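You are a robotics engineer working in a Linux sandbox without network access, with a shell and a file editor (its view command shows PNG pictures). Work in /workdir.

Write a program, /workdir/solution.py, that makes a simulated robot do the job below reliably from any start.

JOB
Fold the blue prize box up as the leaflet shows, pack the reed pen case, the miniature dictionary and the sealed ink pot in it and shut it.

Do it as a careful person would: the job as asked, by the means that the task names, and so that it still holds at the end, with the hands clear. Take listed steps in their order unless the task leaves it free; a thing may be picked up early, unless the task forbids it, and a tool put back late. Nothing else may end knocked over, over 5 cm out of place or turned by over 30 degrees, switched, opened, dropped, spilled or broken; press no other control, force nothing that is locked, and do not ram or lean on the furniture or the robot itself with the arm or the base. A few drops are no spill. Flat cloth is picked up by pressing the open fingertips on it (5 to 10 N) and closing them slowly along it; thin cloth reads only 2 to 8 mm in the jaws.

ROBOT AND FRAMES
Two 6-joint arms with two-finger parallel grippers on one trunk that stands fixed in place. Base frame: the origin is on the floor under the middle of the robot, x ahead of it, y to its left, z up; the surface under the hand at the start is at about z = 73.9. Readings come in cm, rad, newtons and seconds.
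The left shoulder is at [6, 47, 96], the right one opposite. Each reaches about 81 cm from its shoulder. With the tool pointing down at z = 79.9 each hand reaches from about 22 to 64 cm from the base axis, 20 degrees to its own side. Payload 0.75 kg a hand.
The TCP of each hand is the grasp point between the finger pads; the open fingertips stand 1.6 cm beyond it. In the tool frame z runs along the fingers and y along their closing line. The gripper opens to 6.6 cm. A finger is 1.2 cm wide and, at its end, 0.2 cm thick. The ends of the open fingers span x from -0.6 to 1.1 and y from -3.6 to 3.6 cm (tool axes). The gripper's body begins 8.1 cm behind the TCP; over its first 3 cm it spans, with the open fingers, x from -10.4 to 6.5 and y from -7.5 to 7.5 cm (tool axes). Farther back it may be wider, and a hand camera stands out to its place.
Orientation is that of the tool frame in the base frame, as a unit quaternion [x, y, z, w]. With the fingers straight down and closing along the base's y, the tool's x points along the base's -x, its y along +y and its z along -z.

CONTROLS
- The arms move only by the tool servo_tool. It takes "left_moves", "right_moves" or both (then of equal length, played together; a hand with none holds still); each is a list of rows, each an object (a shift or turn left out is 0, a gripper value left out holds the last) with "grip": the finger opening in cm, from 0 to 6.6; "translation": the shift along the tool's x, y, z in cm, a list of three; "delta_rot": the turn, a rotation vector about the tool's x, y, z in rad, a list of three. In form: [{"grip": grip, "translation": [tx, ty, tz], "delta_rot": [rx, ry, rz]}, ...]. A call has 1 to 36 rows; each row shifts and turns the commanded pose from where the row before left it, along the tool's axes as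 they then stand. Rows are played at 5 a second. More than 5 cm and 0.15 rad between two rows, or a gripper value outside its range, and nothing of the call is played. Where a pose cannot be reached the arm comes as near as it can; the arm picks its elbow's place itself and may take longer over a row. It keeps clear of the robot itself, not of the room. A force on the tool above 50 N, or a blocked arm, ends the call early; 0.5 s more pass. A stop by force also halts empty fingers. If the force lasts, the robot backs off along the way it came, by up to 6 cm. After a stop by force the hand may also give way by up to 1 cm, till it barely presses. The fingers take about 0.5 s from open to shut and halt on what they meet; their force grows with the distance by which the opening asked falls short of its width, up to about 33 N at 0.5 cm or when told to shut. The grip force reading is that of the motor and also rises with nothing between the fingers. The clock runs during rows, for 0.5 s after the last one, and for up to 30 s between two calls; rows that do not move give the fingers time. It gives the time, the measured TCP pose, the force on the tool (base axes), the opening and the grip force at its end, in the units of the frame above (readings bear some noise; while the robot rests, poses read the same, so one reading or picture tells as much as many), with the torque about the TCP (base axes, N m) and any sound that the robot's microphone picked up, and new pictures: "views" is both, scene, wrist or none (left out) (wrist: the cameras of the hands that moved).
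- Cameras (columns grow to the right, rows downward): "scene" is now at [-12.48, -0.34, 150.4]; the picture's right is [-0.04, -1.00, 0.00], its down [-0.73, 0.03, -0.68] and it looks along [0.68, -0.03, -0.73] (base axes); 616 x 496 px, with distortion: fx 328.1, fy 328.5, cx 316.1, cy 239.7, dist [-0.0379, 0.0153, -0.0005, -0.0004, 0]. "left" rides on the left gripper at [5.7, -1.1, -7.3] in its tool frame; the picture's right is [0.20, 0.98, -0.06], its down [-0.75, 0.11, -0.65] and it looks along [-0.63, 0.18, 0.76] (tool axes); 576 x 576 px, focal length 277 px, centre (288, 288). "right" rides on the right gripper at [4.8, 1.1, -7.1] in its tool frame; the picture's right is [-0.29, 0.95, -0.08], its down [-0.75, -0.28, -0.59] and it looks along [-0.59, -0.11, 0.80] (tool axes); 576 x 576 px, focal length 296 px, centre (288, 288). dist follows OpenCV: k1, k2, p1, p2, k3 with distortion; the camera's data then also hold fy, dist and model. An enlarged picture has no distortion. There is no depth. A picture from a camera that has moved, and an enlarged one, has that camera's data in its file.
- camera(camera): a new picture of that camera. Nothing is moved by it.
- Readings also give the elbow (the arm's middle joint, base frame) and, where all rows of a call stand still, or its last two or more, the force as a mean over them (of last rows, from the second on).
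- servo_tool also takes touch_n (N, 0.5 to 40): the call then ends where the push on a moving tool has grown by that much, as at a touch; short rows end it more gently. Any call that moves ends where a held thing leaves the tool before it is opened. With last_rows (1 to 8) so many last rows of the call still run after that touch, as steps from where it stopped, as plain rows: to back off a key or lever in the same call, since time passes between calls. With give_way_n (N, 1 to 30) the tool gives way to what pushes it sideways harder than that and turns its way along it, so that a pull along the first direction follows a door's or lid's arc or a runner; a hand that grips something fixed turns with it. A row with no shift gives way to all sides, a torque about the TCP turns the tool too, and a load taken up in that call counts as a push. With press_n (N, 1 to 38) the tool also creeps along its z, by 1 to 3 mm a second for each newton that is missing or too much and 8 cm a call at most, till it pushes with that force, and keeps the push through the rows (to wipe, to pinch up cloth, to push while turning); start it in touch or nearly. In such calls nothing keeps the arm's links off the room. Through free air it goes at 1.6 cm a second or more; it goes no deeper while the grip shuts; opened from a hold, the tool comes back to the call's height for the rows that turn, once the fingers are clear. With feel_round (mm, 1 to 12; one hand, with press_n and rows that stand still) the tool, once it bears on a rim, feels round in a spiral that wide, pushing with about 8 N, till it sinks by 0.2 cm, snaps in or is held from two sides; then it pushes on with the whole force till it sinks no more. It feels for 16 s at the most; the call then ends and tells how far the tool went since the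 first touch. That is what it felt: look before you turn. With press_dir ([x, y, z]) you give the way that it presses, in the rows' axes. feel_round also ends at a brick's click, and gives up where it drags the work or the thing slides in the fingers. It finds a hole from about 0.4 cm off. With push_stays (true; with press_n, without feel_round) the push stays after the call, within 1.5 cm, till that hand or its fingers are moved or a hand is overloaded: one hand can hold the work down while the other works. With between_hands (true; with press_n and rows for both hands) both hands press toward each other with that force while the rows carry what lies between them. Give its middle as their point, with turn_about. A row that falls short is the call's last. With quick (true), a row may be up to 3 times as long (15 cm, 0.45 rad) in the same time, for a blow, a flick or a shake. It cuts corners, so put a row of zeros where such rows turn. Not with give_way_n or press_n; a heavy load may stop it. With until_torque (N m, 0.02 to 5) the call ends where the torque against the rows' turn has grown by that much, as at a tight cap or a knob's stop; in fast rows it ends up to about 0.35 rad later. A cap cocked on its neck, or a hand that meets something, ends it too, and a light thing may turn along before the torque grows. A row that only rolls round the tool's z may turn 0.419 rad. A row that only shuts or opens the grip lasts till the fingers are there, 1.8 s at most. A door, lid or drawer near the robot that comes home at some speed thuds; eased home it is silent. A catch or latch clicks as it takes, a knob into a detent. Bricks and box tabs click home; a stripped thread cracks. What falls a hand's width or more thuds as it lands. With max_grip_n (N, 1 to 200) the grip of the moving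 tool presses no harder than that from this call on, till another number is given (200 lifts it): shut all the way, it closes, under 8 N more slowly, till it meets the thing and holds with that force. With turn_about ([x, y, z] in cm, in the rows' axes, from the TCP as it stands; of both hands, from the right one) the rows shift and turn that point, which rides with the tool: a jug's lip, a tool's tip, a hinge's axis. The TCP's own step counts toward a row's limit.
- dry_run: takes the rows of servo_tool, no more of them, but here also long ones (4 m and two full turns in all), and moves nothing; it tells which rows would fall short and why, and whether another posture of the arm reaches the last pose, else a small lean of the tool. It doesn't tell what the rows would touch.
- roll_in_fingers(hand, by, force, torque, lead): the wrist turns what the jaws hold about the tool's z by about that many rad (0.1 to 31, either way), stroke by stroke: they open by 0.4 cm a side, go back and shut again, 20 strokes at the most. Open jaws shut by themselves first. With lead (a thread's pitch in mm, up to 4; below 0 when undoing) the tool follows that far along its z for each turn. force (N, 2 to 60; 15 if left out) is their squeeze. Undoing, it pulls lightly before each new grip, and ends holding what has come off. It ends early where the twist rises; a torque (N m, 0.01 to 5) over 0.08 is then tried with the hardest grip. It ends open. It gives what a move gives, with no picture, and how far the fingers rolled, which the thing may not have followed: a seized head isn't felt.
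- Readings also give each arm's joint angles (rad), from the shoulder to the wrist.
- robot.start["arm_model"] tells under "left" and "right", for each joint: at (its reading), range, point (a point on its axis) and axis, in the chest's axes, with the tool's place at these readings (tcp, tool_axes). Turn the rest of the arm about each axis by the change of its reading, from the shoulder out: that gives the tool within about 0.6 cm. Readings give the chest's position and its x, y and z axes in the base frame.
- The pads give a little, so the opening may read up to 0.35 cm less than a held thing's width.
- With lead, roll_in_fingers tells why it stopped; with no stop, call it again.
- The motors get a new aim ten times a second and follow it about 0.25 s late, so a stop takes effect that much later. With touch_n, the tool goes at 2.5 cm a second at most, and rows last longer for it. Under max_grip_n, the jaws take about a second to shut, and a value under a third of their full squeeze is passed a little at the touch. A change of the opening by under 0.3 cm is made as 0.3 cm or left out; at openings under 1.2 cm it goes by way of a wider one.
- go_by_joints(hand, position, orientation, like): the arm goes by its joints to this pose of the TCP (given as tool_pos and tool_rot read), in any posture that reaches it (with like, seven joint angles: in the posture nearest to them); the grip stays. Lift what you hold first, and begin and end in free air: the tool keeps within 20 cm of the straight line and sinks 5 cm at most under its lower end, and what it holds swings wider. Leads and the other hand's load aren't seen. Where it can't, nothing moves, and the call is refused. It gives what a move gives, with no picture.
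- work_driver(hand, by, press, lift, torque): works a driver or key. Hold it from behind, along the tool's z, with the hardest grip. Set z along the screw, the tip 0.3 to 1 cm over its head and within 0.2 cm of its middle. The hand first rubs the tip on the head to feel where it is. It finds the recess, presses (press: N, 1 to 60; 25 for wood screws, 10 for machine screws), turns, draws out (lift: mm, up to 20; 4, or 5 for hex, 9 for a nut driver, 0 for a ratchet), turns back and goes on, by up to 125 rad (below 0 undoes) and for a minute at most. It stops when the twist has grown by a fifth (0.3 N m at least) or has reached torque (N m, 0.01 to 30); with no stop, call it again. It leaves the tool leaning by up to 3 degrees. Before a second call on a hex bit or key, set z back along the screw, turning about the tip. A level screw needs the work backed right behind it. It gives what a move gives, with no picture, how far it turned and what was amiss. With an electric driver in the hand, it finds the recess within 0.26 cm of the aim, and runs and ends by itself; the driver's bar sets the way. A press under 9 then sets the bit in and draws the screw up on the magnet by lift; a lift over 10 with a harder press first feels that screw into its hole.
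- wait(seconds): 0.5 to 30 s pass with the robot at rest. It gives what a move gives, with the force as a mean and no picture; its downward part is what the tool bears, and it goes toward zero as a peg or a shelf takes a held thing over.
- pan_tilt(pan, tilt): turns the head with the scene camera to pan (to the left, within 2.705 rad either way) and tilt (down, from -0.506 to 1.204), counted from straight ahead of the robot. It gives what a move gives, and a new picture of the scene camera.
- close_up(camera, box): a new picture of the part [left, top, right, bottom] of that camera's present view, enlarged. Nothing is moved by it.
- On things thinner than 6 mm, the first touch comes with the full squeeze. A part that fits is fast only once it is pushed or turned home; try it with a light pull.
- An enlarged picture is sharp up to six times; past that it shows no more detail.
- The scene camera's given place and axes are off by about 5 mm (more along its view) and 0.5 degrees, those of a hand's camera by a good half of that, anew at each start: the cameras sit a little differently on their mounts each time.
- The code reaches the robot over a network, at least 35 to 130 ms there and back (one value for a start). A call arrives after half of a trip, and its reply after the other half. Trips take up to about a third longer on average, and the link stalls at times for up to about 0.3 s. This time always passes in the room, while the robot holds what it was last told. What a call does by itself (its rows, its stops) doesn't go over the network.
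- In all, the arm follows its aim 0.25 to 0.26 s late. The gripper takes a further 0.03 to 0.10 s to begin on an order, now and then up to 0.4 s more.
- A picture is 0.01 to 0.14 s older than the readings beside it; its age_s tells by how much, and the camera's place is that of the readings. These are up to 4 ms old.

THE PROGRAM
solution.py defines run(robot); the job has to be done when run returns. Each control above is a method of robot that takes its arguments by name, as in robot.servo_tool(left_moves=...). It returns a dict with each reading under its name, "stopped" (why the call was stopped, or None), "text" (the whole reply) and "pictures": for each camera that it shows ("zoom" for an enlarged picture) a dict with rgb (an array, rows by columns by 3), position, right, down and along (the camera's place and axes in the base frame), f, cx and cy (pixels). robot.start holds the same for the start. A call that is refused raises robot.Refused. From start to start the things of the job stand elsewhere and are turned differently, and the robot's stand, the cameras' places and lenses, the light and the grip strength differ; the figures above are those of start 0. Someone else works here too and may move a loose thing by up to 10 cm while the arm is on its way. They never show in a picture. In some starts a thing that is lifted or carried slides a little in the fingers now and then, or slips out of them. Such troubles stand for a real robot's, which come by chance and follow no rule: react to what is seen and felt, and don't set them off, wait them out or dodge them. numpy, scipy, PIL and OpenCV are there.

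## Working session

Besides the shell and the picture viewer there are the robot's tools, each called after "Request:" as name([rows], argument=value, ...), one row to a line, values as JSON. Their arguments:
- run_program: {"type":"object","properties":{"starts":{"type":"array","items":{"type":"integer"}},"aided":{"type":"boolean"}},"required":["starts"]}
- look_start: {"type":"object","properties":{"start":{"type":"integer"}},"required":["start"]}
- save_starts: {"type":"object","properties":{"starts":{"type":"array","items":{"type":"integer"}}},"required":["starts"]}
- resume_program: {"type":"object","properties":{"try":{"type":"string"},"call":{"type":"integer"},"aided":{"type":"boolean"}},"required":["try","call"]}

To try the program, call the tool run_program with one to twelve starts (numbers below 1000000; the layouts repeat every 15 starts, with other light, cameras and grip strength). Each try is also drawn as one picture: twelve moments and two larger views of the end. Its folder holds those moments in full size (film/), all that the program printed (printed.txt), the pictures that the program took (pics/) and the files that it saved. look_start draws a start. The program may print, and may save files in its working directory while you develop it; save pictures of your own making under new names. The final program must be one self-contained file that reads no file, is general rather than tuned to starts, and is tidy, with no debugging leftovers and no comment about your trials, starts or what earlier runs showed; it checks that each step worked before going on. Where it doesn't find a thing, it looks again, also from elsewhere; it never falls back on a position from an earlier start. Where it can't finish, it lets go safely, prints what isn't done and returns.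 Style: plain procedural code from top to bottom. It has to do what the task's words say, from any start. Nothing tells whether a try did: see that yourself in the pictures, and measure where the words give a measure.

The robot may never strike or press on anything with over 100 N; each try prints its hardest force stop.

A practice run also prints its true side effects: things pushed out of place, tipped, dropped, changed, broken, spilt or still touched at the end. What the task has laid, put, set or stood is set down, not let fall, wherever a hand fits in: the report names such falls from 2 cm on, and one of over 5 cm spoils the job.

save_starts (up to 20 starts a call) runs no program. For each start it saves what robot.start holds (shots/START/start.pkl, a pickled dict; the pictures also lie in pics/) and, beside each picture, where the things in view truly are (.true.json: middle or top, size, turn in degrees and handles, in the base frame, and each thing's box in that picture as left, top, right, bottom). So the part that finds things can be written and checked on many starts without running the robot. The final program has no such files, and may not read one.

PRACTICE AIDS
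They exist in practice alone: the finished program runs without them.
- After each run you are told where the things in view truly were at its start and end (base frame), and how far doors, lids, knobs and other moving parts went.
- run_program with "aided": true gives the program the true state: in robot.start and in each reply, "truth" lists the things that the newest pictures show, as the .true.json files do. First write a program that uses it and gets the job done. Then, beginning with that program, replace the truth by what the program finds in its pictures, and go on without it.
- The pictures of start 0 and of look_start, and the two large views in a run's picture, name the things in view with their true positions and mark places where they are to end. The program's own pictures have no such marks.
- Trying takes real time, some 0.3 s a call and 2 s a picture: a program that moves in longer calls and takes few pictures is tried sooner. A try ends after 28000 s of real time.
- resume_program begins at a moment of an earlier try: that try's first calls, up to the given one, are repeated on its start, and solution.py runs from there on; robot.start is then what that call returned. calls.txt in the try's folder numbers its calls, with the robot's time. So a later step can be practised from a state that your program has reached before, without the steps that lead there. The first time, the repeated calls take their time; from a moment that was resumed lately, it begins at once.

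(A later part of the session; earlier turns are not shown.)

```bash
cd /workdir/dev; cat model.py kin.py ctl.py
```

```text
import cv2
import numpy as np
from scipy.optimize import least_squares
from scipy.spatial.transform import Rotation as Rot

X, Y, Z = np.eye(3)


# ---------------------------------------------------------------- poses

def rotm(w):
    return cv2.Rodrigues(np.asarray(w, float))[0]


def rotv(R):
    return Rot.from_matrix(R).as_rotvec()


def rz(a):
    c, s = np.cos(a), np.sin(a)
    return np.array([[c, -s, 0], [s, c, 0], [0, 0, 1.]])


def ry(a):
    c, s = np.cos(a), np.sin(a)
    return np.array([[c, 0, s], [0, 1., 0], [-s, 0, c]])


def pose(R=None, p=(0, 0, 0)):
    T = np.eye(4)
    T[:3, 3] = p
    if R is not None:
        T[:3, :3] = R
    return T


def inv(T):
    return pose(T[:3, :3].T, -T[:3, :3].T @ T[:3, 3])


def apply(T, P):
    return np.asarray(P, float) @ T[:3, :3].T + T[:3, 3]


def nudge(x):
    return pose(rotm(x[3:6]), x[:3])


def gap(A, B):
    return np.r_[A[:3, 3] - B[:3, 3], rotv(A[:3, :3] @ B[:3, :3].T)]


def unit(v):
    return v / (np.linalg.norm(v, axis=-1, keepdims=True) + 1e-12)


def yaw_of(T):
    return np.degrees(np.arctan2(T[1, 0], T[0, 0]))


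def sin(deg):
    return np.sin(np.radians(deg))


def cos(deg):
    return np.cos(np.radians(deg))


# ---------------------------------------------------------------- the box
# Box frame: origin in the middle of the floor's card, x to the far side, y to the lid, z up.

HALF = 0.15


def mirrored(half):
    return half + [(-u, v) for u, v in half[::-1]]


def make_panels():
    """name: (parent, point of the crease, direction of the crease, outline on the flat blank)"""
    panels = {
        'floor': (None, None, None, mirrored([(8.65, -6.65), (8.65, 6.65)])),
        'front': ('floor', (0, -6.65), (-1, 0), mirrored([(8.79, -10.97), (8.79, -6.65)])),
        'top': ('front', (0, -10.97), (-1, 0), mirrored([(8.39, -11.64), (8.39, -10.97)])),
        'inner': ('top', (0, -11.64), (-1, 0), mirrored([(8.07, -15.76), (8.39, -11.64)])),
        'back': ('floor', (0, 6.65), (1, 0), mirrored([(8.66, 6.65), (8.66, 10.95)])),
        'lid': ('back', (0, 10.95), (1, 0), mirrored([(8.3, 10.95), (8.3, 23.25)])),
        'flap': ('lid', (0, 23.25), (1, 0), mirrored([(7.77, 23.25), (6.56, 26.78)]))}
    for s, side in ((1, 'far'), (-1, 'near')):
        for name, parent, point, axis, outline in (
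                (side, 'floor', (s * 8.65, 0), (0, -s), [(8.65, -6.33), (12.97, -6.33), (12.97, 6.33), (8.65, 6.33)]),
                (side + '_fe', side, (0, -6.33), (-1, 0),
                 [(9.0, -11.92), (11.78, -11.92), (12.78, -9.93), (12.78, -6.33), (9.0, -6.33)]),
                (side + '_be', side, (0, 6.33), (1, 0),
                 [(9.0, 6.33), (12.78, 6.33), (12.78, 9.37), (11.78, 11.37), (9.0, 11.37)]),
                (side + '_wing', 'lid', (s * 8.22, 0), (0, -s),
                 [(8.22, 11.6), (9.0, 11.8), (9.72, 12.35), (10.7, 13.52), (11.72, 15.45), (11.72, 21.27), (8.22, 22.66)])):
            panels[name] = (parent, point, axis, [(s * u, v) for u, v in outline][::s])
    return panels


PANELS = make_panels()
NAMES = list(PANELS)
HINGES = NAMES[1:]


def prism(outline, low, high):
    """Planes (n, d) with n.p + d <= 0 inside; the two faces come first."""
    a = np.array(outline, float)
    e = np.roll(a, -1, 0) - a
    n = unit(np.c_[e[:, 1], -e[:, 0]])
    planes = np.r_[[[0, 0, 1, -high], [0, 0, -1, low]], np.c_[n, 0 * a[:, 0], -(n * a).sum(1)]]
    return np.r_[planes, np.repeat(planes[-1:], 10 - len(planes), 0)]


SOLIDS = np.array([prism(PANELS[n][3], -HALF, HALF) for n in NAMES])


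def make_rims(step=0.4):
    """Points along the cut edges on both faces: panel index, place, direction."""
    rows = []
    for i, name in enumerate(NAMES):
        outline = np.c_[PANELS[name][3], np.zeros(len(PANELS[name][3]))]
        for a, b in zip(outline, np.roll(outline, -1, 0)):
            count = int(np.linalg.norm(b - a) / step)
            for t in (np.arange(count) + .5) / max(count, 1):
                p, d = a + t * (b - a), unit(b - a)
                creased = (SOLIDS @ np.r_[p + 0.1 * np.cross(d, Z), 1] <= 0).all(1).any()
                if not creased:
                    tab = 0.41 * (name == 'inner' and 3.05 < abs(p[0]) < 6.45)
                    rows += [np.r_[i, p + [0, -tab, z], d] for z in (HALF, -HALF)]
    rows = np.array(rows)
    return rows[:, 0].astype(int), rows[:, 1:4], rows[:, 4:]


RIM_PANEL, RIM_POINT, RIM_ALONG = make_rims()


def hangs_on(name, hinge):
    return name is not None and (name == hinge or hangs_on(PANELS[name][0], hinge))


CARRIED = {h: np.array([hangs_on(n, h) for n in NAMES]) for h in NAMES}


def frames(angles):
    """Each panel's move from the flat blank, for crease angles in degrees."""
    F = {'floor': np.eye(4)}
    for name in HINGES:
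        parent, point, axis, _ = PANELS[name]
        R, p = rotm(np.radians(angles.get(name, 0)) * np.array([*axis, 0.])), np.array([*point, 0.])
        F[name] = F[parent] @ pose(R, p - R @ p)
    return F


from model import *
# ---------------------------------------------------------------- the arms

SIDE = {'left': 1, 'right': -1}
LOW = np.array([-3.054, -1.815, 0.035, -3.054, -1.833, -3.054])
HIGH = np.array([3.054, 1.222, 3.107, 3.054, 2.199, 3.054])
LINKS = np.array([[0, 0, 0], [5.96, 0, 30], [0, 0, 20], [0, 0, 10], [0, 0, 10.47], [0, 0, 9.5]])
WEIGHTS = np.array([0, 0.078, 0.032, 0.04, 0.04, 0.03])
STIFFNESS = np.array([190, 265, 227, 78, 37, 10.4])
TIP = pose(None, [0.4, 0, 1.6])


def shoulder(h):
    return np.array([6., 47 * SIDE[h], 96])


def chain(h, q):
    """The tool's pose, the joints' axes and points, and gravity's torque on each joint."""
    R, p, axes, points = np.eye(3), shoulder(h), [], []
    for j in range(6):
        pitch = j in (1, 2, 4)
        axes.append(R[:, 1 if pitch else 2])
        points.append(p)
        R = R @ (ry(q[j]) if pitch else rz(q[j]))
        p = p + R @ LINKS[j]
    axes, points = np.array(axes), np.array(points)
    middles = (points + np.r_[points[1:], [p]]) / 2
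    levers = np.array([WEIGHTS[j:] @ (middles[j:] - points[j]) for j in range(6)])
    return pose(R, p), axes, points, axes[:, 1] * levers[:, 0] - axes[:, 0] * levers[:, 1]


def fk(h, q):
    return chain(h, q)[0]


def spare(h, tip):
    """How much farther out the wrist could go for this pose of the fingertips."""
    w = apply(tip, [-0.4, 0, -21.57]) - shoulder(h)
    farthest = 30.1 + np.sqrt(max(900 - (w[2] - 5.4) ** 2, 0)) if w[2] < 5.4 else np.sqrt(60.3 ** 2 - w[2] ** 2)
    return farthest - 0.4 - np.hypot(*w[:2])


def ik(h, T, like=None):
    upper, kink = np.hypot(5.96, 30), np.arctan2(5.96, 30)
    w = apply(T, [0, 0, -19.97]) - shoulder(h)
    bend = np.arccos(np.clip((w @ w - upper ** 2 - 900) / (60 * upper), -1, 1))
    waist = np.arctan2(w[1], w[0])
    lift = np.arctan2(np.hypot(*w[:2]), w[2]) - np.arctan2(30 * np.sin(bend), upper + 30 * np.cos(bend)) - kink
    M = (rz(waist) @ ry(lift + bend + kink)).T @ T[:3, :3]
    q = np.array([waist, lift, bend + kink, np.arctan2(M[1, 2], M[0, 2]), np.arccos(np.clip(M[2, 2], -1, 1)),
                  np.arctan2(M[2, 1], -M[2, 0])])
    if like is None:
        return q
    ways = [like + (v - like + np.pi) % (2 * np.pi) - np.pi for v in (q, q * [1, 1, 1, 1, -1, 1] + [0, 0, 0, np.pi, 0, np.pi])]
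    return min(ways, key=lambda v: abs(v - like).sum())


def joints(reply, h):
    s = -SIDE[h]
    return np.array(reply[h + '_joint angles'])[[0, 1, 3, 4, 5, 6]] * [s, 1, 1, s, 1, s]


def read_tool(reply, h):
    return pose(Rot.from_quat(reply[h + '_tool_rot']).as_matrix(), reply[h + '_tool_pos'])


def joint_errors(h, q, errors):
    """errors: six zero offsets, then the sag of shoulder, elbow and wrist under load, then the last joint's play."""
    load = chain(h, q)[3]
    return errors[:6] + load * errors[[6, 6, 7, 8, 8, 8]] + np.r_[np.zeros(5), errors[9] * np.tanh(10 * fk(h, q)[2, 1])]


def true_tool(reply, h, errors):
    q = joints(reply, h)
    T = fk(h, q + joint_errors(h, q, errors))
    T[:3, 3] += np.array(reply[h + '_tool_pos']) - fk(h, q)[:3, 3]
    return T


def aim(heading, lean, roll=0):
    """Fingers leaning from straight down toward a heading; at roll 0 they close level, the camera underneath."""
    return rz(np.radians(heading)) @ ry(np.radians(180 - lean)) @ rz(np.radians(roll))


from see import *
# ---------------------------------------------------------------- moving

S = {}
ARM = {}


def begin(robot):
    S.update(robot=robot, reply=robot.start, scene=np.eye(4), card={}, angles={})
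    S['lens'] = {k: v for k, v in robot.start['pictures']['scene'].items() if k != 'rgb'}
    for h in SIDE:
        T = read_tool(robot.start, h)
        ARM[h] = dict(errors=np.zeros(10), command=T, goal=T @ TIP, q=joints(robot.start, h), way=np.zeros(6, int),
                      trim=np.zeros(6), grip=robot.start[h + '_width'], views=[], run=np.zeros(6), push=np.zeros(3),
                      lag=np.radians([[0] * 6, [0.17, 0.5, 0.6, 0.17, 0.1, 0.2], [-0.17, -1.3, -0.2, -0.17, -0.3, -0.2]]),
                      mount=inv(T) @ cam_pose(robot.start['pictures'][h]))


def tip_of(h):
    return true_tool(S['reply'], h, ARM[h]['errors']) @ TIP


def width_of(h):
    return S['reply'][h + '_width']


def lag_scale(h, q):
    return np.array([1, np.clip(chain(h, q)[3][1] / 6.5, 0.3, 1.4), 1, 1, 1, 1])


def reachable(h, tip, margin=0.):
    """The same pose, drawn toward the shoulder as far as the arm needs."""
    inward = unit((shoulder(h) - apply(tip, [-0.4, 0, -21.57])) * [1, 1, 0])
    return pose(None, inward * max(0, margin - spare(h, tip))) @ tip


def key(tip, grip=None, push=(0, 0, 0)):
    """A waypoint: the fingertips' pose, the opening, and the force they are to exert there."""
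    return tip, grip, np.array(push, float)


def command_for(h, goal, grip, push):
    """The command for a true pose of the fingertips; it leads each joint by what its friction holds back."""
    arm = ARM[h]
    S['short'] = min(S.get('short', 0), spare(h, goal))
    q = ik(h, reachable(h, goal) @ inv(TIP), arm['q'] + arm['errors'][:6])
    _, axes, points, _ = chain(h, q)
    q += np.cross(axes, goal[:3, 3] - points) @ push / 100 / STIFFNESS - joint_errors(h, q, arm['errors'])
    way = np.where(abs(q - arm['q']) > 3e-4, np.sign(q - arm['q']), arm['way']).astype(int)
    arm['trim'] *= (way == arm['way']) * np.exp(-abs(q - arm['q']) / 0.1)
    arm['run'] = np.where(way == arm['way'], arm['run'], 0) + abs(q - arm['q'])
    arm.update(q=q, way=way, goal=goal, grip=grip, push=push)
    lead = arm['lag'][way, range(6)] * lag_scale(h, q) + arm['trim']
    return fk(h, np.clip(q + lead, LOW + 0.005, HIGH - 0.005)), grip


def between(A, B, t):
    return pose(A[:3, :3] @ rotm(t * rotv(A[:3, :3].T @ B[:3, :3])), A[:3, 3] + t * (B[:3, 3] - A[:3, 3]))


def shares(spans, step, turn):
    count = max(max(1, np.ceil(np.linalg.norm(d[:3]) / step), np.ceil(np.linalg.norm(d[3:]) / turn)) for d in spans)
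    return np.arange(1, count + 1) / count


def send(commands, **options):
    if S.get('short', 0) < -0.1:
        print('   BEYOND', list(commands), round(S.pop('short'), 1))
    rows = {h: [] for h in commands}
    for moment in zip(*commands.values()):
        parts = shares([gap(T, ARM[h]['command']) for h, (T, _) in zip(rows, moment)], 4.9, 0.147)
        for h, (T, grip) in zip(rows, moment):
            start = ARM[h]['command']
            for t in parts:
                step = inv(ARM[h]['command']) @ between(start, T, t)
                rows[h].append({'translation': step[:3, 3].tolist(), 'delta_rot': rotv(step[:3, :3]).tolist(), 'grip': float(grip)})
                ARM[h]['command'] = between(start, T, t)
    for i in range(0, max(map(len, rows.values())), 36):
        S['reply'] = S['robot'].servo_tool(**{h + '_moves': r[i:i + 36] for h, r in rows.items()}, **options)
        if S['reply']['stopped'] or 'out of reach' in S['reply']['text']:
            print('stopped:', S['reply']['stopped'])
            for h in rows:
                ARM[h].update(command=read_tool(S['reply'], h), goal=tip_of(h), q=joints(S['reply'], h),
                              way=np.zeros(6, int), trim=np.zeros(6), push=np.zeros(3))
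            return False
    return True


def move(paths, step=2.5, turn=0.11, within=None, **options):
    """Moves fingertips through poses or waypoints, both hands in time with each other."""
    rows = {h: [] for h in paths}
    for i in range(max(map(len, paths.values()))):
        legs = {}
        for h, path in paths.items():
            point = path[min(i, len(path) - 1)]
            legs[h] = point if isinstance(point, tuple) else key(point)
        parts = shares([gap(leg[0], ARM[h]['goal']) for h, leg in legs.items()], step, turn)
        for h, (goal, grip, push) in legs.items():
            start, before, grip = ARM[h]['goal'], ARM[h]['push'], ARM[h]['grip'] if grip is None else grip
            rows[h] += [command_for(h, between(start, goal, t), grip, before + t * (push - before)) for t in parts]
    if not send(rows, **options):
        return False
    return within is None or settle(list(paths), within)


def settle(hands, within):
    """In free air: learns the joints' lag and works the rest of the error off."""
    for attempt in range(4):
        rows = {}
        for h in hands:
            arm = ARM[h]
            error = arm['q'] - joints(S['reply'], h)
            if attempt == 0:
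                learn = 0.35 * np.clip(error, -0.01, 0.01) * (arm['run'] > 0.03)
                arm['lag'][arm['way'], range(6)] += learn / lag_scale(h, arm['q'])
                arm['trim'] -= learn
            if np.linalg.norm(gap(arm['goal'], tip_of(h))[:3]) > within:
                off = abs(error) * [50, 50, 35, 15, 20, 4] > 0.4 * within
                way = np.where(off, np.sign(error), arm['way']).astype(int)
                arm['trim'] = np.clip(np.where(way == arm['way'], arm['trim'] + 0.9 * error * off, 0), -0.015, 0.015)
                arm['way'] = way
                rows[h] = [command_for(h, arm['goal'], arm['grip'], arm['push'])]
        if not rows:
            break
        if not send(rows):
            return False
    return True
```

```bash
cd /workdir/dev; cat see.py calib.py
```

```text
from kin import *
# ---------------------------------------------------------------- pictures

def cam_pose(pic):
    R = np.stack([pic['right'], pic['down'], pic['along']], 1)
    return pose(Rot.from_matrix(R).as_matrix(), pic['position'])


def project(pic, Q):
    depth = np.maximum(Q[..., 2], 0.1)
    x, y = Q[..., 0] / depth, Q[..., 1] / depth
    if pic.get('dist') is not None:
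        k1, k2, p1, p2, k3 = pic['dist']
        r = x * x + y * y
        g = 1 + r * (k1 + r * (k2 + r * k3))
        x, y = x * g + 2 * p1 * x * y + p2 * (r + 2 * x * x), y * g + p1 * (r + 2 * y * y) + 2 * p2 * x * y
    return np.stack([pic['cx'] + pic['f'] * x - .5, pic['cy'] + pic.get('fy', pic['f']) * y - .5], -1)


def rays(pic, uv):
    """Rays of a picture without distortion, scaled to depth 1."""
    return np.concatenate([(uv + .5 - [pic['cx'], pic['cy']]) / pic['f'], np.ones_like(uv[..., :1])], -1)


def sample(image, uv):
    return cv2.remap(image, uv[..., 0].astype('f4'), uv[..., 1].astype('f4'), cv2.INTER_LINEAR,
                     borderMode=cv2.BORDER_REPLICATE)


def in_view(pic, uv, margin=3):
    return (uv > margin).all(-1) & (uv < np.array(pic['rgb'].shape[1::-1]) - 1 - margin).all(-1)


def edge_normals(pic, Q, along):
    uv = project(pic, Q)
    t = unit(project(pic, Q + 0.01 * along) - uv)
    return uv, np.stack([t[:, 1], -t[:, 0]], 1)


def pixel_slopes(pic, Q, normal):
    uv = project(pic, Q)
    return np.stack([((project(pic, Q + 1e-3 * e) - uv) * normal).sum(1) * 1e3 for e in np.eye(3)], 1)


def placed(planes, T):
    n = planes[..., :3] @ T[:3, :3].T
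    return np.concatenate([n, (planes[..., 3] - n @ T[:3, 3])[..., None]], -1)


def cast(solids, ray):
    """First hit of rays from the origin on convex solids: depth, solid (-1 for none), plane."""
    solids = solids.astype('f4')
    slope = (solids[..., :3].reshape(-1, 3) @ ray.T.astype('f4')).reshape(*solids.shape[:2], -1) + 1e-9
    t = -solids[..., 3:] / slope
    enter = np.where(slope < 0, t, -1e9)
    near = enter.max(1)
    near[(near > np.where(slope > 0, t, 1e9).min(1)) | (near < 0)] = 1e9
    first, k = near.argmin(0), np.arange(len(ray))
    depth = near[first, k]
    return depth, np.where(depth < 1e8, first, -1), enter[first, :, k].argmax(1)


def blue_ratio(rgb):
    return (rgb[..., 2] - rgb[..., 0]) / (rgb[..., 2] + rgb[..., 0] + 12)


def prepare(pic, card=None):
    """Adds how much each pixel looks like the blue card; card is the card's blue ratio in this camera."""
    pic['soft'] = cv2.GaussianBlur(pic['rgb'].astype('f4'), (0, 0), 0.7)
    ratio = blue_ratio(pic['soft'])
    if card is None:
        bluish = ratio[ratio > 0.12]
        card = np.percentile(bluish, 70) if len(bluish) > 100 else 0.35
    pic['card'] = card
    pic['blue'] = np.clip((ratio / card - 0.3) / 0.45, 0, 1)
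    pic['linear'] = pic['soft'][..., 2] - 0.6 * pic['soft'][..., 0]
    return pic


def box_edges(pic, T, angles, hidden):
    """Cut edges that part blue from not blue, for a box at T in the camera's frame."""
    F = np.array([T @ f for f in frames(angles).values()])
    solids = np.array([placed(s, f) for s, f in zip(SOLIDS, F)] + list(hidden))
    G = F[RIM_PANEL]
    Q = np.einsum('nij,nj->ni', G[:, :3, :3], RIM_POINT) + G[:, :3, 3]
    uv, normal = edge_normals(pic, Q, np.einsum('nij,nj->ni', G[:, :3, :3], RIM_ALONG))
    k = np.flatnonzero(in_view(pic, uv) & (Q[:, 2] > 2))
    k = k[cast(solids, Q[k] / Q[k, 2:])[0] > Q[k, 2] - 0.03]
    sides = []
    for s in (-1.2, 1.2):
        _, solid, plane = cast(solids, Q[k] / Q[k, 2:] + np.c_[s * normal[k] / pic['f'], np.zeros(len(k))])
        sides.append(np.where(solid >= len(NAMES), 9, (solid >= 0) & (plane < 2)))
    sign = sides[0] - sides[1]
    return k[abs(sign) == 1], sign[abs(sign) == 1]


def peak(strength, offsets):
    """Sub-pixel place and height of the highest point of each row."""
    k, i = np.clip(strength.argmax(1), 3, strength.shape[1] - 4), np.arange(len(strength))
    near = np.stack([strength[i, k + j] for j in range(-3, 4)], 1)
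    w = np.maximum(near - 0.3 * near.max(1, keepdims=True), 1e-9)
    return offsets[k] + (offsets[1] - offsets[0]) * (w @ np.arange(-3, 4)) / w.sum(1), near.max(1)


def robust_step(J, e, scale, prior, pull):
    x = np.zeros(J.shape[1])
    for _ in range(8):
        w = 1 / (1 + ((e - J @ x) / scale) ** 2) / (3 * scale) ** 2
        info = (J.T * w) @ J
        x = np.linalg.solve(info + prior, (J.T * w) @ e + prior @ pull)
    return x, info


def fit_box(pic, T, angles, loose, hinges=(), hidden=(), reaches=(12, 8, 5, 3, 2)):
    """Fits the box's pose in the camera (loose: its six spreads) and some crease angles to the card's edges."""
    angles = dict(angles)
    prior = np.diag(1 / np.r_[loose, [0.3] * len(hinges)] ** 2)
    total = np.zeros(len(prior))
    for reach in reaches:
        k, sign = box_edges(pic, T, angles, hidden)
        if len(k) < 8:
            return dict(T=T, angles=angles, count=0, share=0, info=0 * prior)
        F = frames(angles)
        G = np.array(list(F.values()))[RIM_PANEL[k]]
        P = np.einsum('nij,nj->ni', G[:, :3, :3], RIM_POINT[k]) + G[:, :3, 3]
        uv, normal = edge_normals(pic, apply(T, P), np.einsum('nij,nj->ni', G[:, :3, :3], RIM_ALONG[k]) @ T[:3, :3].T)
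        normal *= sign[:, None]
        s = np.arange(-reach - 2.5, reach + 2.6, 0.5)
        line = uv[:, None] + s[:, None] * normal[:, None]
        blue, linear = sample(pic['blue'], line), sample(pic['linear'], line)
        s = s[2:-2]
        e, strength = peak((blue[:, :-4] - blue[:, 4:]) * (1 - 0.3 * (s / s[-1]) ** 2), s)
        e = peak((linear[:, :-4] - linear[:, 4:]) * (abs(s - e[:, None]) < 2.6), s)[0]
        ok = strength > 0.35
        g = pixel_slopes(pic, apply(T, P), normal) @ T[:3, :3]
        J = [g, np.cross(P, g)]
        for h in hinges:
            axis, point = F[h][:3, :2] @ PANELS[h][2], apply(F[h], [*PANELS[h][1], 0])
            J.append((CARRIED[h][RIM_PANEL[k]] * (np.cross(axis, P - point) * g).sum(1))[:, None])
        J = np.hstack(J)
        x, info = robust_step(J[ok], e[ok], reach / 5, prior, -total)
        total += x
        T = T @ nudge(x)
        for h, a in zip(hinges, x[6:]):
            angles[h] = angles.get(h, 0) + np.degrees(a)
    good = ok & (abs(e - J @ x) < 1.2)
    return dict(T=T, angles=angles, count=good.sum(), share=good.mean(), info=info, k=k, good=good, e=e - J @ x, g=g, ok=ok)


def finger_rims(width):
    """Points and directions along the outline of both fingers as the hand's camera sees them, in the tool frame."""
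    P, D = [], []
    y = width / 2 - 0.05
    for s in (-1, 1):
        for d in np.linspace(0.3, 3.8, 14):
            for start, way in (([-0.07, s * y, 1.6], [-0.353, s * 0.096, -1]), ([0.88, s * (y + 0.26), 1.6], [0.207, s * 0.422, -1])):
                P.append(np.array(start) + d * np.array(way))
                D.append(way)
        P += [[x, s * y, 1.6] for x in np.linspace(0.08, 0.73, 8)]
        D += [X] * 8
    return np.array(P), np.array(D)


def fit_fingers(pics, M, width):
    """The tool's true pose in its camera (M as given), from the open fingers in some pictures."""
    P, D = finger_rims(width)
    pic = pics[0]
    uv, normal = edge_normals(pic, apply(M, P), D @ M[:3, :3].T)
    a = np.arange(-0.9, 0.91, 0.06)
    grid = np.stack(np.meshgrid(a, a, a[::2]), -1).reshape(-1, 1, 3)
    uv = project(pic, apply(M, P) + grid)
    score = sum(np.minimum(np.linalg.norm(sample(p['soft'], uv + 2 * normal) - sample(p['soft'], uv - 2 * normal), axis=-1), 50).sum(1)
                for p in pics[:3])
    total = np.r_[grid[score.argmax(), 0] @ M[:3, :3], 0, 0, 0]
    prior = np.diag(1 / np.array([0.3] * 3 + [0.005] * 3) ** 2)
    for reach in (4, 2, 2):
        N = M @ nudge(total)
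        uv, normal = edge_normals(pic, apply(N, P), D @ N[:3, :3].T)
        s = np.arange(-reach - 2.5, reach + 2.6, 0.5)
        lines = [sample(p['soft'], uv[:, None] + s[:, None] * normal[:, None]) for p in pics]
        e = peak(sum(np.linalg.norm(v[:, 4:] - v[:, :-4], axis=-1) for v in lines), s[2:-2])[0]
        g = pixel_slopes(pic, apply(N, P), normal) @ N[:3, :3]
        x, info = robust_step(np.c_[g, np.cross(P, g)], e, reach / 5, prior, -total)
        total += x
    return M @ nudge(total), info + prior


def hull(points):
    """Planes of a solid given as two rings of four corners."""
    p = np.array(points, float)
    planes = []
    for a, b, c in ((0, 1, 2), (4, 5, 6), (0, 1, 5), (1, 2, 6), (2, 3, 7), (3, 0, 4)):
        n = unit(np.cross(p[b] - p[a], p[c] - p[a]))
        n *= np.sign(n @ (p[a] - p.mean(0)))
        planes.append(np.r_[n, -(p @ n).max()])
    return np.array(planes + planes[-1:] * 4)


def ring(x0, x1, y0, y1, z):
    return [(x0, y0, z), (x1, y0, z), (x1, y1, z), (x0, y1, z)]


def finger_solids(width):
    y = width / 2
    return [hull(ring(-0.3, 1.1, s * (y - 0.2), s * (y + 0.4), 1.8) + ring(-2.9, 3.3, s * (y + 0.3), s * (y + 3.3), -5.5)) for s in (-1, 1)]


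from ctl import *
# ---------------------------------------------------------------- finding the blank, and the hands' true places

def scene_picture(points, margin=6):
    """An enlarged picture of the scene camera that holds these points."""
    uv = project(S['lens'], apply(inv(S['scene'] @ cam_pose(S['lens'])), points))
    middle, half = (uv.min(0) + uv.max(0)) / 2, np.maximum(np.ptp(uv, axis=0) / 2 + margin, [45, 36])
    box = np.clip(np.r_[middle - half, middle + half], 0, [616, 496] * 2)
    pic = S['robot'].close_up(camera='scene', box=[int(v) for v in box])['pictures']['zoom']
    pic['pose'] = S['scene'] @ cam_pose(pic)
    return prepare(pic, S['card'].get('scene'))


def hand_picture(h):
    pic = S['robot'].camera(camera=h)['pictures'][h]
    pic['pose'] = tip_of(h) @ inv(TIP) @ ARM[h]['mount']
    return prepare(pic, S['card'].get(h))


def arm_solids(h, tool=None, width=None):
    """Rough solids round the fingers, the gripper's body, both its cameras and the arm."""
    tool = tip_of(h) @ inv(TIP) if tool is None else tool
    parts = finger_solids(width_of(h) if width is None else width)
    for x0, x1, y0, y1, z0, z1 in HAND_BLOCKS:
        parts.append(hull(ring(x0, x1, y0, y1, z0) + ring(x0, x1, y0, y1, z1)))
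    parts = [placed(p, tool) for p in parts]
    points = chain(h, ik(h, tool))[2]
    for a, b, r in ((points[4], points[2], 4), (points[2], points[1], 6)):
        R = rotm(unit(np.cross(Z, b - a)) * np.arccos(unit(b - a)[2]))
        parts.append(placed(hull(ring(-r, r, -r, r, -3) + ring(-r, r, -r, r, np.linalg.norm(b - a))), pose(R, a)))
    return parts


HAND_BLOCKS = ((-2.9, 3.3, -6.6, 6.6, -4.5, -8.1), (-3.3, 3.3, -7.6, 7.6, -8, -11), (3, 7.5, -3.2, 3.2, -6.4, -9.6),
               (-13.5, -3, -3.2, 3.2, -8.5, -14.5), (-3.3, 3.3, -3.3, 3.3, -11, -22))


def hiding(pic, own=None):
    view = inv(pic['pose'])
    return [placed(p, view) for h in SIDE for p in arm_solids(h)[:2 if h == own else None]]


def top_view(pic, image, z, xs, ys):
    P = np.stack([*np.meshgrid(xs, ys, indexing='ij'), np.full((len(xs), len(ys)), z)], -1)
    uv = project(pic, apply(inv(pic['pose']), P))
    return sample(image, uv), in_view(pic, uv, 0)


def corners(B, angles):
    F = frames(angles)
    return np.concatenate([apply(B @ F[n], np.c_[PANELS[n][3], np.zeros(len(PANELS[n][3]))]) for n in NAMES])


def find_blank(z):
    """The flat blank's pose as the scene camera has it, with the fit behind it."""
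    xs, ys = np.arange(10, 80, 0.4), np.arange(-60, 55, 0.4)
    pic = scene_picture([[x, y, z] for x in (22, 72) for y in (-50, 45)])
    blue, seen = top_view(pic, pic['blue'], z, xs, ys)
    blue = ((blue - 0.5) * seen).astype('f4')
    best = (-np.inf, None)
    for yaw in np.radians(np.arange(-180, 180, 3)):
        shape = np.zeros((161, 161), 'u1')
        for name in NAMES:
            cv2.fillPoly(shape, [np.round((np.array(PANELS[name][3]) @ rz(yaw)[:2, :2].T)[:, ::-1] / 0.4 + 80).astype('i4')], 1)
        score = cv2.filter2D(blue, -1, 2. * shape - cv2.dilate(shape, np.ones((13, 13), 'u1')), borderType=cv2.BORDER_CONSTANT)
        i, j = np.unravel_index(score.argmax(), score.shape)
        if score[i, j] > best[0]:
            best = (score[i, j], pose(rz(yaw), [xs[i], ys[j], z]))
    pic = scene_picture(corners(best[1], {}))
    fit = fit_box(pic, inv(pic['pose']) @ best[1], {}, [2, 2, 2, 0.01, 0.01, 0.1], hidden=hiding(pic), reaches=(20, 12, 8, 5, 3, 2, 2))
    return pic, fit


def rest_pose(h):
    return pose(aim(-25 * SIDE[h], 0), [32, 36 * SIDE[h], 98])


def solve_arms():
    """Fits both arms' errors, their cameras' mounts and the blank's pose to the views taken."""
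    spread = np.r_[np.radians([1.6, 0.8, 1, 4, 2.2, 2, 0.03, 0.2, 0.4, 0.3]), [0.3] * 3, [0.005] * 3]
    first = S['box']

    def unpack(x):
        return first @ pose(rz(0.03 * x[3]), 1.5 * x[:3]), {h: x[4 + 16 * i:20 + 16 * i] * spread for i, h in enumerate(SIDE)}

    def misfit(x):
        B, values = unpack(x)
        out = [x[:14], x[20:30]]
        for h, v in values.items():
            out.append(ARM[h]['mount_weight'] @ v[10:])
            for reply, seen, weight in ARM[h]['views']:
                camera = true_tool(reply, h, v[:10]) @ inv(nudge(v[10:])) @ ARM[h]['mount']
                out.append(weight @ gap(inv(camera @ seen) @ B, np.eye(4)))
        return np.concatenate(out)

    result = least_squares(misfit, np.zeros(36), loss='soft_l1', f_scale=3, max_nfev=25, ftol=1e-3)
    S['box'], values = unpack(result.x)
    for h, v in values.items():
        ARM[h].update(errors=v[:10], mount=inv(nudge(v[10:])) @ ARM[h]['mount'])
        ARM[h]['goal'] = fk(h, ARM[h]['q'] + joint_errors(h, ARM[h]['q'], v[:10])) @ TIP
    return np.sqrt(np.mean(result.fun ** 2))


def view_weight(fit):
    """Square root of a fit's information, with some doubt added about where the camera stood."""
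    C = inv(fit['T'])
    lever = np.eye(6)
    lever[:3, 3:] = np.cross(np.eye(3), C[:3, 3])
    doubt = np.linalg.inv(fit['info'] + 1e-3 * np.eye(6)) + lever @ np.diag([0.04] * 3 + [0.0015] * 3) ** 2 @ lever.T
    return np.linalg.cholesky(np.linalg.inv(doubt)).T


def calibrate():
    move({h: [(rest_pose(h), 6.6)] for h in SIDE}, step=3.5, within=9)
    pic, fit = find_blank(74.1)
    S['card']['scene'] = pic['card']
    B = pic['pose'] @ fit['T']
    S['box'] = B = pose(rz(np.radians(yaw_of(B))), B[:3, 3])
    for h, s in SIDE.items():
        pics = []
        for heading, lean, roll, back, height in ((50, 5, 0, 4, 20), (5, 25, 40, 5, 14), (20, 20, -30, 8, 17), (60, 20, -55, 6, 13),
                                                  (100, 35, -30, 12, 10), (95, 20, 50, 6, 16)):
            R = aim(-s * heading, lean, -s * -roll)
            ahead = unit((R @ ARM[h]['mount'][:3, 2]) * [1, 1, 0])
            move({h: [reachable(h, pose(R, apply(B, [0, 4, height]) - back * ahead), 1.5)] * 2}, step=3.5, within=9)
            view = hand_picture(h)
            seen = fit_box(view, inv(view['pose']) @ B, {}, [5] * 3 + [0.1] * 3, hidden=hiding(view, h), reaches=(60, 40, 25, 15, 8, 5, 3, 2))
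            print(h, seen['count'], round(seen['share'], 2))
            pics.append(view)
            if seen['count'] > 50 and seen['share'] > 0.5:
                ARM[h]['views'].append(({k: v for k, v in S['reply'].items() if k.startswith(h)}, seen['T'], view_weight(seen)))
        S['card'][h] = np.median([p['card'] for p in pics])
        M, info = fit_fingers(pics, inv(ARM[h]['mount']), width_of(h))
        ARM[h].update(mount=inv(M), mount_weight=np.linalg.cholesky(info).T)
        move({h: [rest_pose(h)]}, step=3.5, within=9)
    print('calibration misfit', solve_arms())
    pic, fit = find_blank(S['box'][2, 3])
    S['scene'] = S['box'] @ inv(fit['T']) @ inv(cam_pose(pic))
```

```bash
cd /workdir/dev; cat dbg.py mk.py e2.py sheet.py
```

```text
from calib import *
def draw(pic,T,ang={},fit=None,sc=1):
    im=cv2.resize(pic['rgb'],None,fx=sc,fy=sc,interpolation=cv2.INTER_CUBIC); F=frames(ang)
    if fit is None or 'k' not in fit:
      for n,q in PANELS.items():
        Q=apply(T@F[n],np.c_[q[3],np.zeros(len(q[3]))])
        if (Q[:,2]>1).all(): cv2.polylines(im,[((project(pic,Q)+.5)*sc*16-8).astype('i4')],True,(255,255,0),1,cv2.LINE_AA,4)
    else:
      for k,g in zip(fit['k'],fit['good']):
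        p=project(pic,apply(T@F[NAMES[RIM_PANEL[k]]],RIM_POINT[k]))
        cv2.circle(im,tuple(((p+.5)*sc).astype(int)),1,(0,255,0) if g else (255,0,0),-1)
    return im
import pickle,base64,time
from PIL import Image
np.set_printoptions(precision=2,suppress=True,linewidth=200)
TN={'':'floor','inner wall':'inner','wall top':'top','front wall':'front','back wall':'back','lid':'lid','lid flap':'flap','left side':'near','right side':'far','left front ear':'near_fe','right front ear':'far_fe','left back ear':'near_be','right back ear':'far_be','left lid wing':'near_wing','right lid wing':'far_wing'}
class Spy:
    def __init__(s,r): s.r=r; s.n=0; s.truth={}; s.fresh={}; s.start=r.start; s.Refused=r.Refused; s.note(r.start)
    def note(s,o):
        if o.get('truth') and o.get('pictures'):
            s.fresh={TN.get(t['name'].replace('blue prize box','').strip(),t['name']):t for t in o['truth']}; s.truth.update(s.fresh)
    def __getattr__(s,n):
        f=getattr(s.r,n)
        def g(**k):
            s.n+=1; o=f(**k); s.note(o)
            if n not in('close_up','camera','dry_run'):
                for l in o['text'].split('\n'):
                    if l.strip() and not l.startswith(('time_s','left_','right_','chest','head pan')) and 'joints allow' not in l: print('   [%d %.0fs]'%(s.n,o['time_s']),l[:200])
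            return o
        return g
def ckpt(tag):
    pickle.dump(({k:v for k,v in S.items() if k!='robot'},ARM,S['robot'].n),open('ck_%s.pkl'%tag,'wb')); print('CKPT',tag,S['robot'].n,'t',S['reply']['time_s'])
def restore(robot,blob):
    s,a,n=pickle.loads(base64.b64decode(blob)); S.update(s); ARM.update(a); S['robot']=Spy(robot); S['robot'].n=n
    for h in SIDE: ARM[h].setdefault('push',np.zeros(3))
def tang(): return {k:round(t['now']) for k,t in S['robot'].fresh.items() if abs(t.get('now',0))>0.6}
def snap(tag,pts=None):
    pic=scene_picture(corners(S['box'],{}) if pts is None else pts); Image.fromarray(pic['rgb']).save('s_%03d_%s.png'%(S['robot'].n,tag)); f=S['robot'].fresh.get('floor',{})
    print(tag,'t',S['reply']['time_s'],tang(),f.get('centre'),f.get('yaw'),f.get('tilt'))
def rep(h,tag=''):
    B=inv(S['box']); print('  ',tag,h,'goal',(B@ARM[h]['goal'])[:3,3],'at',(B@tip_of(h))[:3,3],'F',S['reply'][h+'_wrist_force'],'w',width_of(h))
import sys,base64,re,os
# mk.py exp.py [ckpt.pkl]
os.chdir('/workdir/dev')
parts=[f for f in ['model.py','kin.py','see.py','ctl.py','calib.py','things.py','fold.py','steps.py'] if os.path.exists(f)]
if sys.argv[1]!='final': parts+=['dbg.py',sys.argv[1]]
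s=''.join(open(f).read() for f in parts)
s=re.sub(r'(?m)^from (model|kin|see|ctl|calib|things|fold|steps|dbg) import \*\n','',s)
if len(sys.argv)>2: s+='\nBLOB=%r\n'%base64.b64encode(open('/workdir/'+sys.argv[2],'rb').read())
compile(s,'s','exec'); open('../solution.py','w').write(s)
def run(robot):
    restore(robot,BLOB); B=S['box']
    move({'right':[B@pose(aim(0,40,90),(-14,-3,8))],'left':[B@pose(aim(-70,35,0),(3,4,5))]})
    pic,fit=find_blank(B[2,3]); B=pic['pose']@fit['T']; print(gap(B,S['box']),fit['count'],fit['share']); S['box']=B; RB=B[:3,:3]
    L=lambda p:B@pose(aim(-70,35,0),p)
    move({'left':[L((3,0,1.5))]},within=0.2)
    move({'left':[L((3,0,0.6)),key(L((3,0,0.5)),push=(0,0,-10))]},step=0.4)
    for lean,tops in((15,(8,)),(40,(10,30,60))):
        P=lambda u,z:B@pose(aim(0,lean,90),(-u,0,z+.2))@pose(None,(0,3.3,0))
        print((P(0,0)[:3,1]))
        move({'right':[key(P(14,3),6.6),P(14,1.0)]},within=0.2)
        move({'right':[P(14,0.3),key(P(14,0),push=(0,0,-1))]},step=0.3); rep('right')
        move({'right':[key(P(13.1,-0.1),push=(0,0,-1)),key(P(13.0,-0.1),push=RB@(4,0,-1))]},step=0.3); rep('right'); snap('edge'); lo=0
        for hi in tops:
            move({'right':[key(P(8.65+4.32*cos(a),4.32*sin(a)),push=RB@(4*cos(a),0,-4*sin(a))) for a in np.linspace(lo,hi,6)[1:]]}); rep('right'); snap('arc'); lo=hi
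        move({'right':[P(14,3)]}); snap('free')
    S['reply']=S['robot'].wait(seconds=10); snap('wait'); ckpt('a')
    P=lambda u,z:key(B@pose(aim(0,40,90),(-u,0,z+.2)),0)
    for a in (90,110,130,150):
        way=[P(14,0.5),P(12.3,.3)]+[P(8.65+3.4*cos(b)+.3*sin(b),3.4*sin(b)-.3*cos(b)) for b in range(30,a+1,10)]
        move({'right':[P(15,3)]+way},step=1); rep('right'); snap('hold%d'%a)
        move({'right':way[::-1]},step=1); snap('free'); S['reply']=S['robot'].wait(seconds=10); snap('wait')
    S['reply']=S['robot'].wait(seconds=30); snap('wait')
import sys,glob
from PIL import Image, ImageDraw
# usage: sheet.py out cols scale files...
out,cols,sc=sys.argv[1],int(sys.argv[2]),float(sys.argv[3]); fs=sys.argv[4:]
ims=[Image.open(f).convert('RGB') for f in fs]
w=int(max(i.width for i in ims)*sc); h=int(max(i.height for i in ims)*sc)
W=Image.new('RGB',(w*cols,h*((len(ims)+cols-1)//cols)))
for k,i in enumerate(ims):
    i=i.resize((int(i.width*sc),int(i.height*sc)),Image.LANCZOS).point(lambda v:int(255*(v/255)**0.7))
    ImageDraw.Draw(i).text((3,3),fs[k].split('/')[-1],fill=(255,255,0))
    W.paste(i,((k%cols)*w,(k//cols)*h))
W.save(out)
```

View /workdir/start0/pics/000_scene.png

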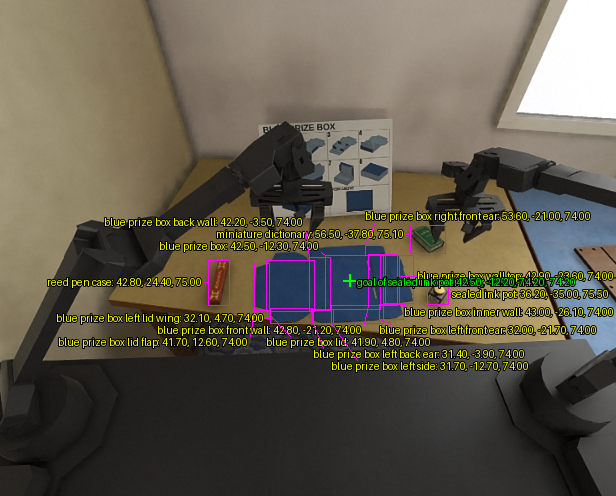

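```bash
cd /workdir; ls runs/011_start6 runs/011_start6/film view | head -120; cat runs/011_start6/printed.txt | head -70; cat shots/6/pics/*scene*.true.json | head -c 5000
```

```text
runs/011_start6:
calls.txt
ck_a.pkl
film
film.png
pics
printed.txt
s_067_edge.png
s_069_arc.png
s_071_free.png
s_075_edge.png
s_077_arc.png
s_079_arc.png
s_081_arc.png
s_083_free.png
s_085_wait.png
s_087_hold90.png
s_089_free.png
s_091_wait.png
s_093_hold110.png
s_095_free.png
s_097_wait.png
s_099_hold130.png
s_101_free.png
s_103_wait.png
s_105_hold150.png
s_107_free.png
s_109_wait.png
s_111_wait.png
solution.py

runs/011_start6/film:
00_45s.png
01_60s.png
02_72s.png
03_84s.png
04_95s.png
05_107s.png
06_128s.png
07_146s.png
08_166s.png
09_177s.png
10_197s.png
11_228s.png

view:
a.png
b.png
t0left.png
t0right.png
t1left.png
t1right.png
t2left.png
t2right.png
t3left.png
t3right.png
u0.png
u1.png
u2.png
u3.png
u4.png
u5.png
u6.png
u7.png
[-0.01  0.49  0.   -0.   -0.    0.03] 244 0.8905109489051095
[0.96 0.13 0.26]
    right goal [-10.81  -0.     1.05] at [-10.88  -0.19   0.91] F [-1.7, -3.9, 4.7] w 6.59
    right goal [-9.81 -0.    0.95] at [-9.64  0.01  1.13] F [-7.4, -3.7, -4.1] w 6.59
edge t 94.8 {'near': 2} [43.3, -5.2, 74.6] 6.0 0
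    right goal [-9.74  0.    1.66] at [-9.61 -0.1   1.24] F [-3.5, -0.6, -6.4] w 6.55
arc t 96.5 {'near': 1} [43.3, -5.2, 74.6] 6.0 0
free t 97.7 {'near': 1} [43.3, -5.2, 74.6] 6.0 0
[0.76 0.1  0.64]
    right goal [-11.47  -0.     2.32] at [-11.55  -0.     2.18] F [0.0, -1.4, 3.3] w 6.59
    right goal [-10.47  -0.     2.22] at [-10.69  -0.21   2.04] F [-7.9, -0.9, -2.4] w 6.59
edge t 103.1 {} [43.3, -5.2, 74.6] 7.0 0
    right goal [-10.38   0.     3.07] at [-9.87 -0.89  2.93] F [1.6, 5.8, -4.1] w 6.59
arc t 104.9 {} [43.3, -5.2, 74.6] 7.0 0
    right goal [-9.86  0.    4.48] at [-9.54 -0.58  4.28] F [0.3, -0.1, -3.2] w 6.59
arc t 106.7 {} [43.3, -5.2, 74.6] 7.0 0
    right goal [-8.28  0.    6.06] at [-8.15 -0.57  5.63] F [-0.1, 0.2, -3.6] w 6.59
arc t 108.5 {} [43.3, -5.2, 74.6] 7.0 0
free t 109.7 {} [43.3, -5.2, 74.6] 7.0 0
wait t 120.5 {} [43.3, -5.2, 74.6] 7.0 0
CKPT a 85 t 120.5
    right goal [-8.95  0.    3.6 ] at [-8.85 -0.26  3.43] F [-2.4, -5.3, 2.9] w 0.0
hold90 t 124.9 {} [43.3, -5.2, 74.6] 7.0 0
free t 127.9 {} [43.3, -5.2, 74.6] 7.0 0
wait t 138.6 {} [43.3, -5.2, 74.6] 7.0 0
    right goal [-7.77  0.    3.5 ] at [-7.58 -0.27  3.41] F [-2.5, -5.9, 2.6] w 0.0
hold110 t 143.0 {} [43.3, -5.2, 74.6] 7.0 0
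free t 146.4 {} [43.3, -5.2, 74.6] 7.0 0
wait t 157.2 {} [43.3, -5.2, 74.6] 7.0 0
    right goal [-6.69  0.    3.  ] at [-6.52 -0.3   2.86] F [-2.4, -5.8, 2.8] w 0.0
hold130 t 162.1 {} [43.3, -5.2, 74.6] 7.0 0
free t 165.8 {} [43.3, -5.2, 74.6] 7.0 0
wait t 176.6 {} [43.3, -5.2, 74.6] 7.0 0
    right goal [-5.86  0.    2.16] at [-5.64 -0.28  1.95] F [-3.0, -5.3, 2.2] w 0.0
hold150 t 181.8 {} [43.3, -5.2, 74.6] 7.0 0
free t 186.0 {} [43.3, -5.2, 74.6] 7.0 0
wait t 196.8 {} [43.3, -5.2, 74.6] 7.0 0
wait t 227.6 {} [43.3, -5.2, 74.6] 7.0 0
{"time_s": 0.0, "things": [{"name": "blue prize box", "centre": [40.3, -6.4, 74.6], "size": [17.3, 13.3, 0.3], "yaw": 4.0, "tilt": 0, "foot_top_z": [74.4, 74.7], "box": [290, 190, 337, 237]}, {"name": "reed pen case", "centre": [40.1, 31.8, 75.5], "size": [13.8, 2.8, 2.2], "yaw": 10.0, "tilt": 0, "foot_top_z": [74.4, 76.6], "box": [190, 198, 203, 237]}, {"name": "blue prize box inside", "top": [40.3, -6.2, 74.7], "size": [14.6, 9.6], "yaw": 4.0}, {"name": "miniature dictionary", "centre": [50.1, -36.1, 75.8], "size": [5.1, 7.9, 2.8], "yaw": -127.0, "tilt": 0, "foot_top_z": [74.4, 77.2], "box": [384, 172, 409, 198]}, {"name": "sealed ink pot", "centre": [54.5, -25.7, 76.2], "size": [3.9, 3.9, 3.5], "yaw": -128.0, "tilt": 0, "foot_top_z": [74.4, 77.9], "box": [357, 169, 372, 184]}, {"name": "blue prize box lid", "centre": [39.2, 10.7, 74.6], "moves": "turns", "axis": [1.0, 0.07, 0.0], "pivot": [39.6, 4.5, 74.6], "now": -0.0, "shut_open": [90.0, 0.0], "box": [241, 197, 282, 242]}, {"name": "blue prize box back wall", "centre": [39.7, 2.4, 74.6], "moves": "turns", "axis": [1.0, 0.07, 0.0], "pivot": [39.9, 0.2, 74.6], "now": -0.0, "shut_open": [90.0, 0.0], "box": [277, 194, 296, 239]}, {"name": "blue prize box left lid wing", "centre": [29.4,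 10.3, 74.6], "handles": [[28.2, 11.2, 74.6]], "moves": "turns", "axis": [-0.07, 1.0, 0.0], "pivot": [31.0, 10.1, 74.6], "now": 0.0, "shut_open": [90.0, 0.0], "box": [244, 237, 280, 250]}, {"name": "blue prize box left back ear", "centre": [29.0, 1.6, 74.6], "handles": [[29.7, 3.5, 74.6]], "moves": "turns", "axis": [1.0, 0.07, 0.0], "pivot": [29.1, -0.8, 74.6], "now": 0.0, "shut_open": [90.0, 0.0], "box": [281, 238, 298, 249]}, {"name": "blue prize box inner wall", "centre": [41.3, -20.1, 74.6], "handles": [[41.4, -21.4, 74.6]], "moves": "turns", "axis": [-1.0, -0.07, 0.0], "pivot": [41.1, -18.0, 74.6], "now": 0.0, "shut_open": [90.0, 0.0], "box": [343, 190, 365, 230]}, {"name": "blue prize box lid flap", "centre": [38.6, 18.5, 74.6], "handles": [[38.6, 19.5, 74.6]], "moves": "turns", "axis": [1.0, 0.07, 0.0], "pivot": [38.8, 16.8, 74.6], "now": 0.0, "shut_open": [90.0, 0.0], "box": [231, 201, 242, 240]}, {"name": "blue prize box wall top", "centre": [41.1, -17.7, 74.6], "moves": "turns", "axis": [-1.0, -0.07, 0.0], "pivot": [41.1, -17.3, 74.6], "now": -0.0, "shut_open": [90.0, 0.0], "box": [342, 190, 353, 231]}, {"name": "blue prize box left side", "centre": [29.6, -7.1, 74.6], "moves": "turns", "axis": [-0.07, 1.0, 0.0], "pivot": [31.7, -7.0, 74.6], "now": 0.0, "shut_open": [90.0, 0.0], "box": [296, 233, 339, 249]}, {"name": "blue prize box right lid wing", "centre": [48.9, 11.6, 74.6], "handles": [[50.0, 12.7, 74.6]], "moves": "turns", "axis": [0.07, -1.0, 0.0], "pivot": [47.4, 11.3, 74.6], "now": 0.0, "shut_open": [90.0, 0.0], "box": [244, 190, 276, 199]}, {"name": "blue prize box front wall", "centre": [40.9, -15.2, 74.6], "moves": "turns", "axis": [-1.0, -0.07, 0.0], "pivot": [40.8, -13.0, 74.6], "now": -0.0, "shut_open": [90.0, 0.0], "box": [329, 190, 351, 233]},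 {"name": "blue prize box right back ear", "centre": [50.5, 3.1, 74.6], "handles": [[50.0, 4.9, 74.6]], "moves": "turns", "axis": [1.0, 0.07, 0.0], "pivot": [50.8, 0.6, 74.6], "now": 0.0, "shut_open": [90.0, 0.0], "box": [276, 185, 291, 196]}]}
```

```bash
cd /workdir; ls runs/002_start0 runs/002_start0/pics runs/003_start0/pics runs/011_start6/pics | head -100; cat runs/011_start6/calls.txt | tail -50 | cut -c1-200
```

```text
runs/002_start0:
calls.txt
film
film.png
pics
printed.txt
solution.py

runs/002_start0/pics:
000_left.json
000_left.png
000_right.json
000_right.png
000_scene.json
000_scene.png
001_left.json
001_left.png
001_right.json
001_right.png
001_scene.json
001_scene.png
002_zoom.json
002_zoom.png
003_zoom.json
003_zoom.png
004_zoom.json
004_zoom.png
005_zoom.json
005_zoom.png
006_zoom.json
006_zoom.png
007_zoom.json
007_zoom.png
008_zoom.json
008_zoom.png
009_zoom.json
009_zoom.png

runs/003_start0/pics:
000_left.json
000_left.png
000_right.json
000_right.png
000_scene.json
000_scene.png
007_zoom.json
007_zoom.png
028_zoom.json
028_zoom.png
029_right.json
029_right.png
030_zoom.json
030_zoom.png
032_zoom.json
032_zoom.png
034_zoom.json
034_zoom.png
037_zoom.json
037_zoom.png

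runs/011_start6/pics:
071_zoom.json
071_zoom.png
073_zoom.json
073_zoom.png
074_zoom.json
074_zoom.png
084_zoom.json
084_zoom.png
086_zoom.json
086_zoom.png
088_zoom.json
088_zoom.png
093_zoom.json
093_zoom.png
095_zoom.json
095_zoom.png
098_zoom.json
098_zoom.png
100_zoom.json
100_zoom.png
102_zoom.json
102_zoom.png
105_zoom.json
105_zoom.png
107_zoom.json
107_zoom.png
110_zoom.json
110_zoom.png
113_zoom.json
113_zoom.png
115_zoom.json
115_zoom.png
118_zoom.json
118_zoom.png
121_zoom.json
121_zoom.png
123_zoom.json
123_zoom.png
126_zoom.json
62 88.8 s servo_tool
63 90.7 s servo_tool
64 91.5 s servo_tool
65 93.1 s servo_tool
66 94.8 s servo_tool
67 94.8 s close_up
68 96.5 s servo_tool
69 96.6 s close_up
70 97.7 s servo_tool
71 97.8 s close_up
72 100.0 s servo_tool
73 101.5 s servo_tool
74 103.1 s servo_tool
75 103.2 s close_up
76 104.9 s servo_tool
77 105.0 s close_up
78 106.7 s servo_tool
79 106.8 s close_up
80 108.5 s servo_tool
81 108.5 s close_up
82 109.7 s servo_tool
83 109.7 s close_up
84 120.5 s wait
85 120.5 s close_up
86 124.9 s servo_tool
87 124.9 s close_up
88 127.9 s servo_tool
89 127.9 s close_up
90 138.6 s wait
91 138.7 s close_up
92 143.0 s servo_tool
93 143.1 s close_up
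94 146.4 s servo_tool
95 146.5 s close_up
96 157.2 s wait
97 157.3 s close_up
98 162.1 s servo_tool
99 162.1 s close_up
100 165.8 s servo_tool
101 165.9 s close_up
102 176.6 s wait
103 176.7 s close_up
104 181.8 s servo_tool
105 181.9 s close_up
106 186.0 s servo_tool
107 186.1 s close_up
108 196.8 s wait
109 196.9 s close_up
110 227.6 s wait
111 227.7 s close_up
```

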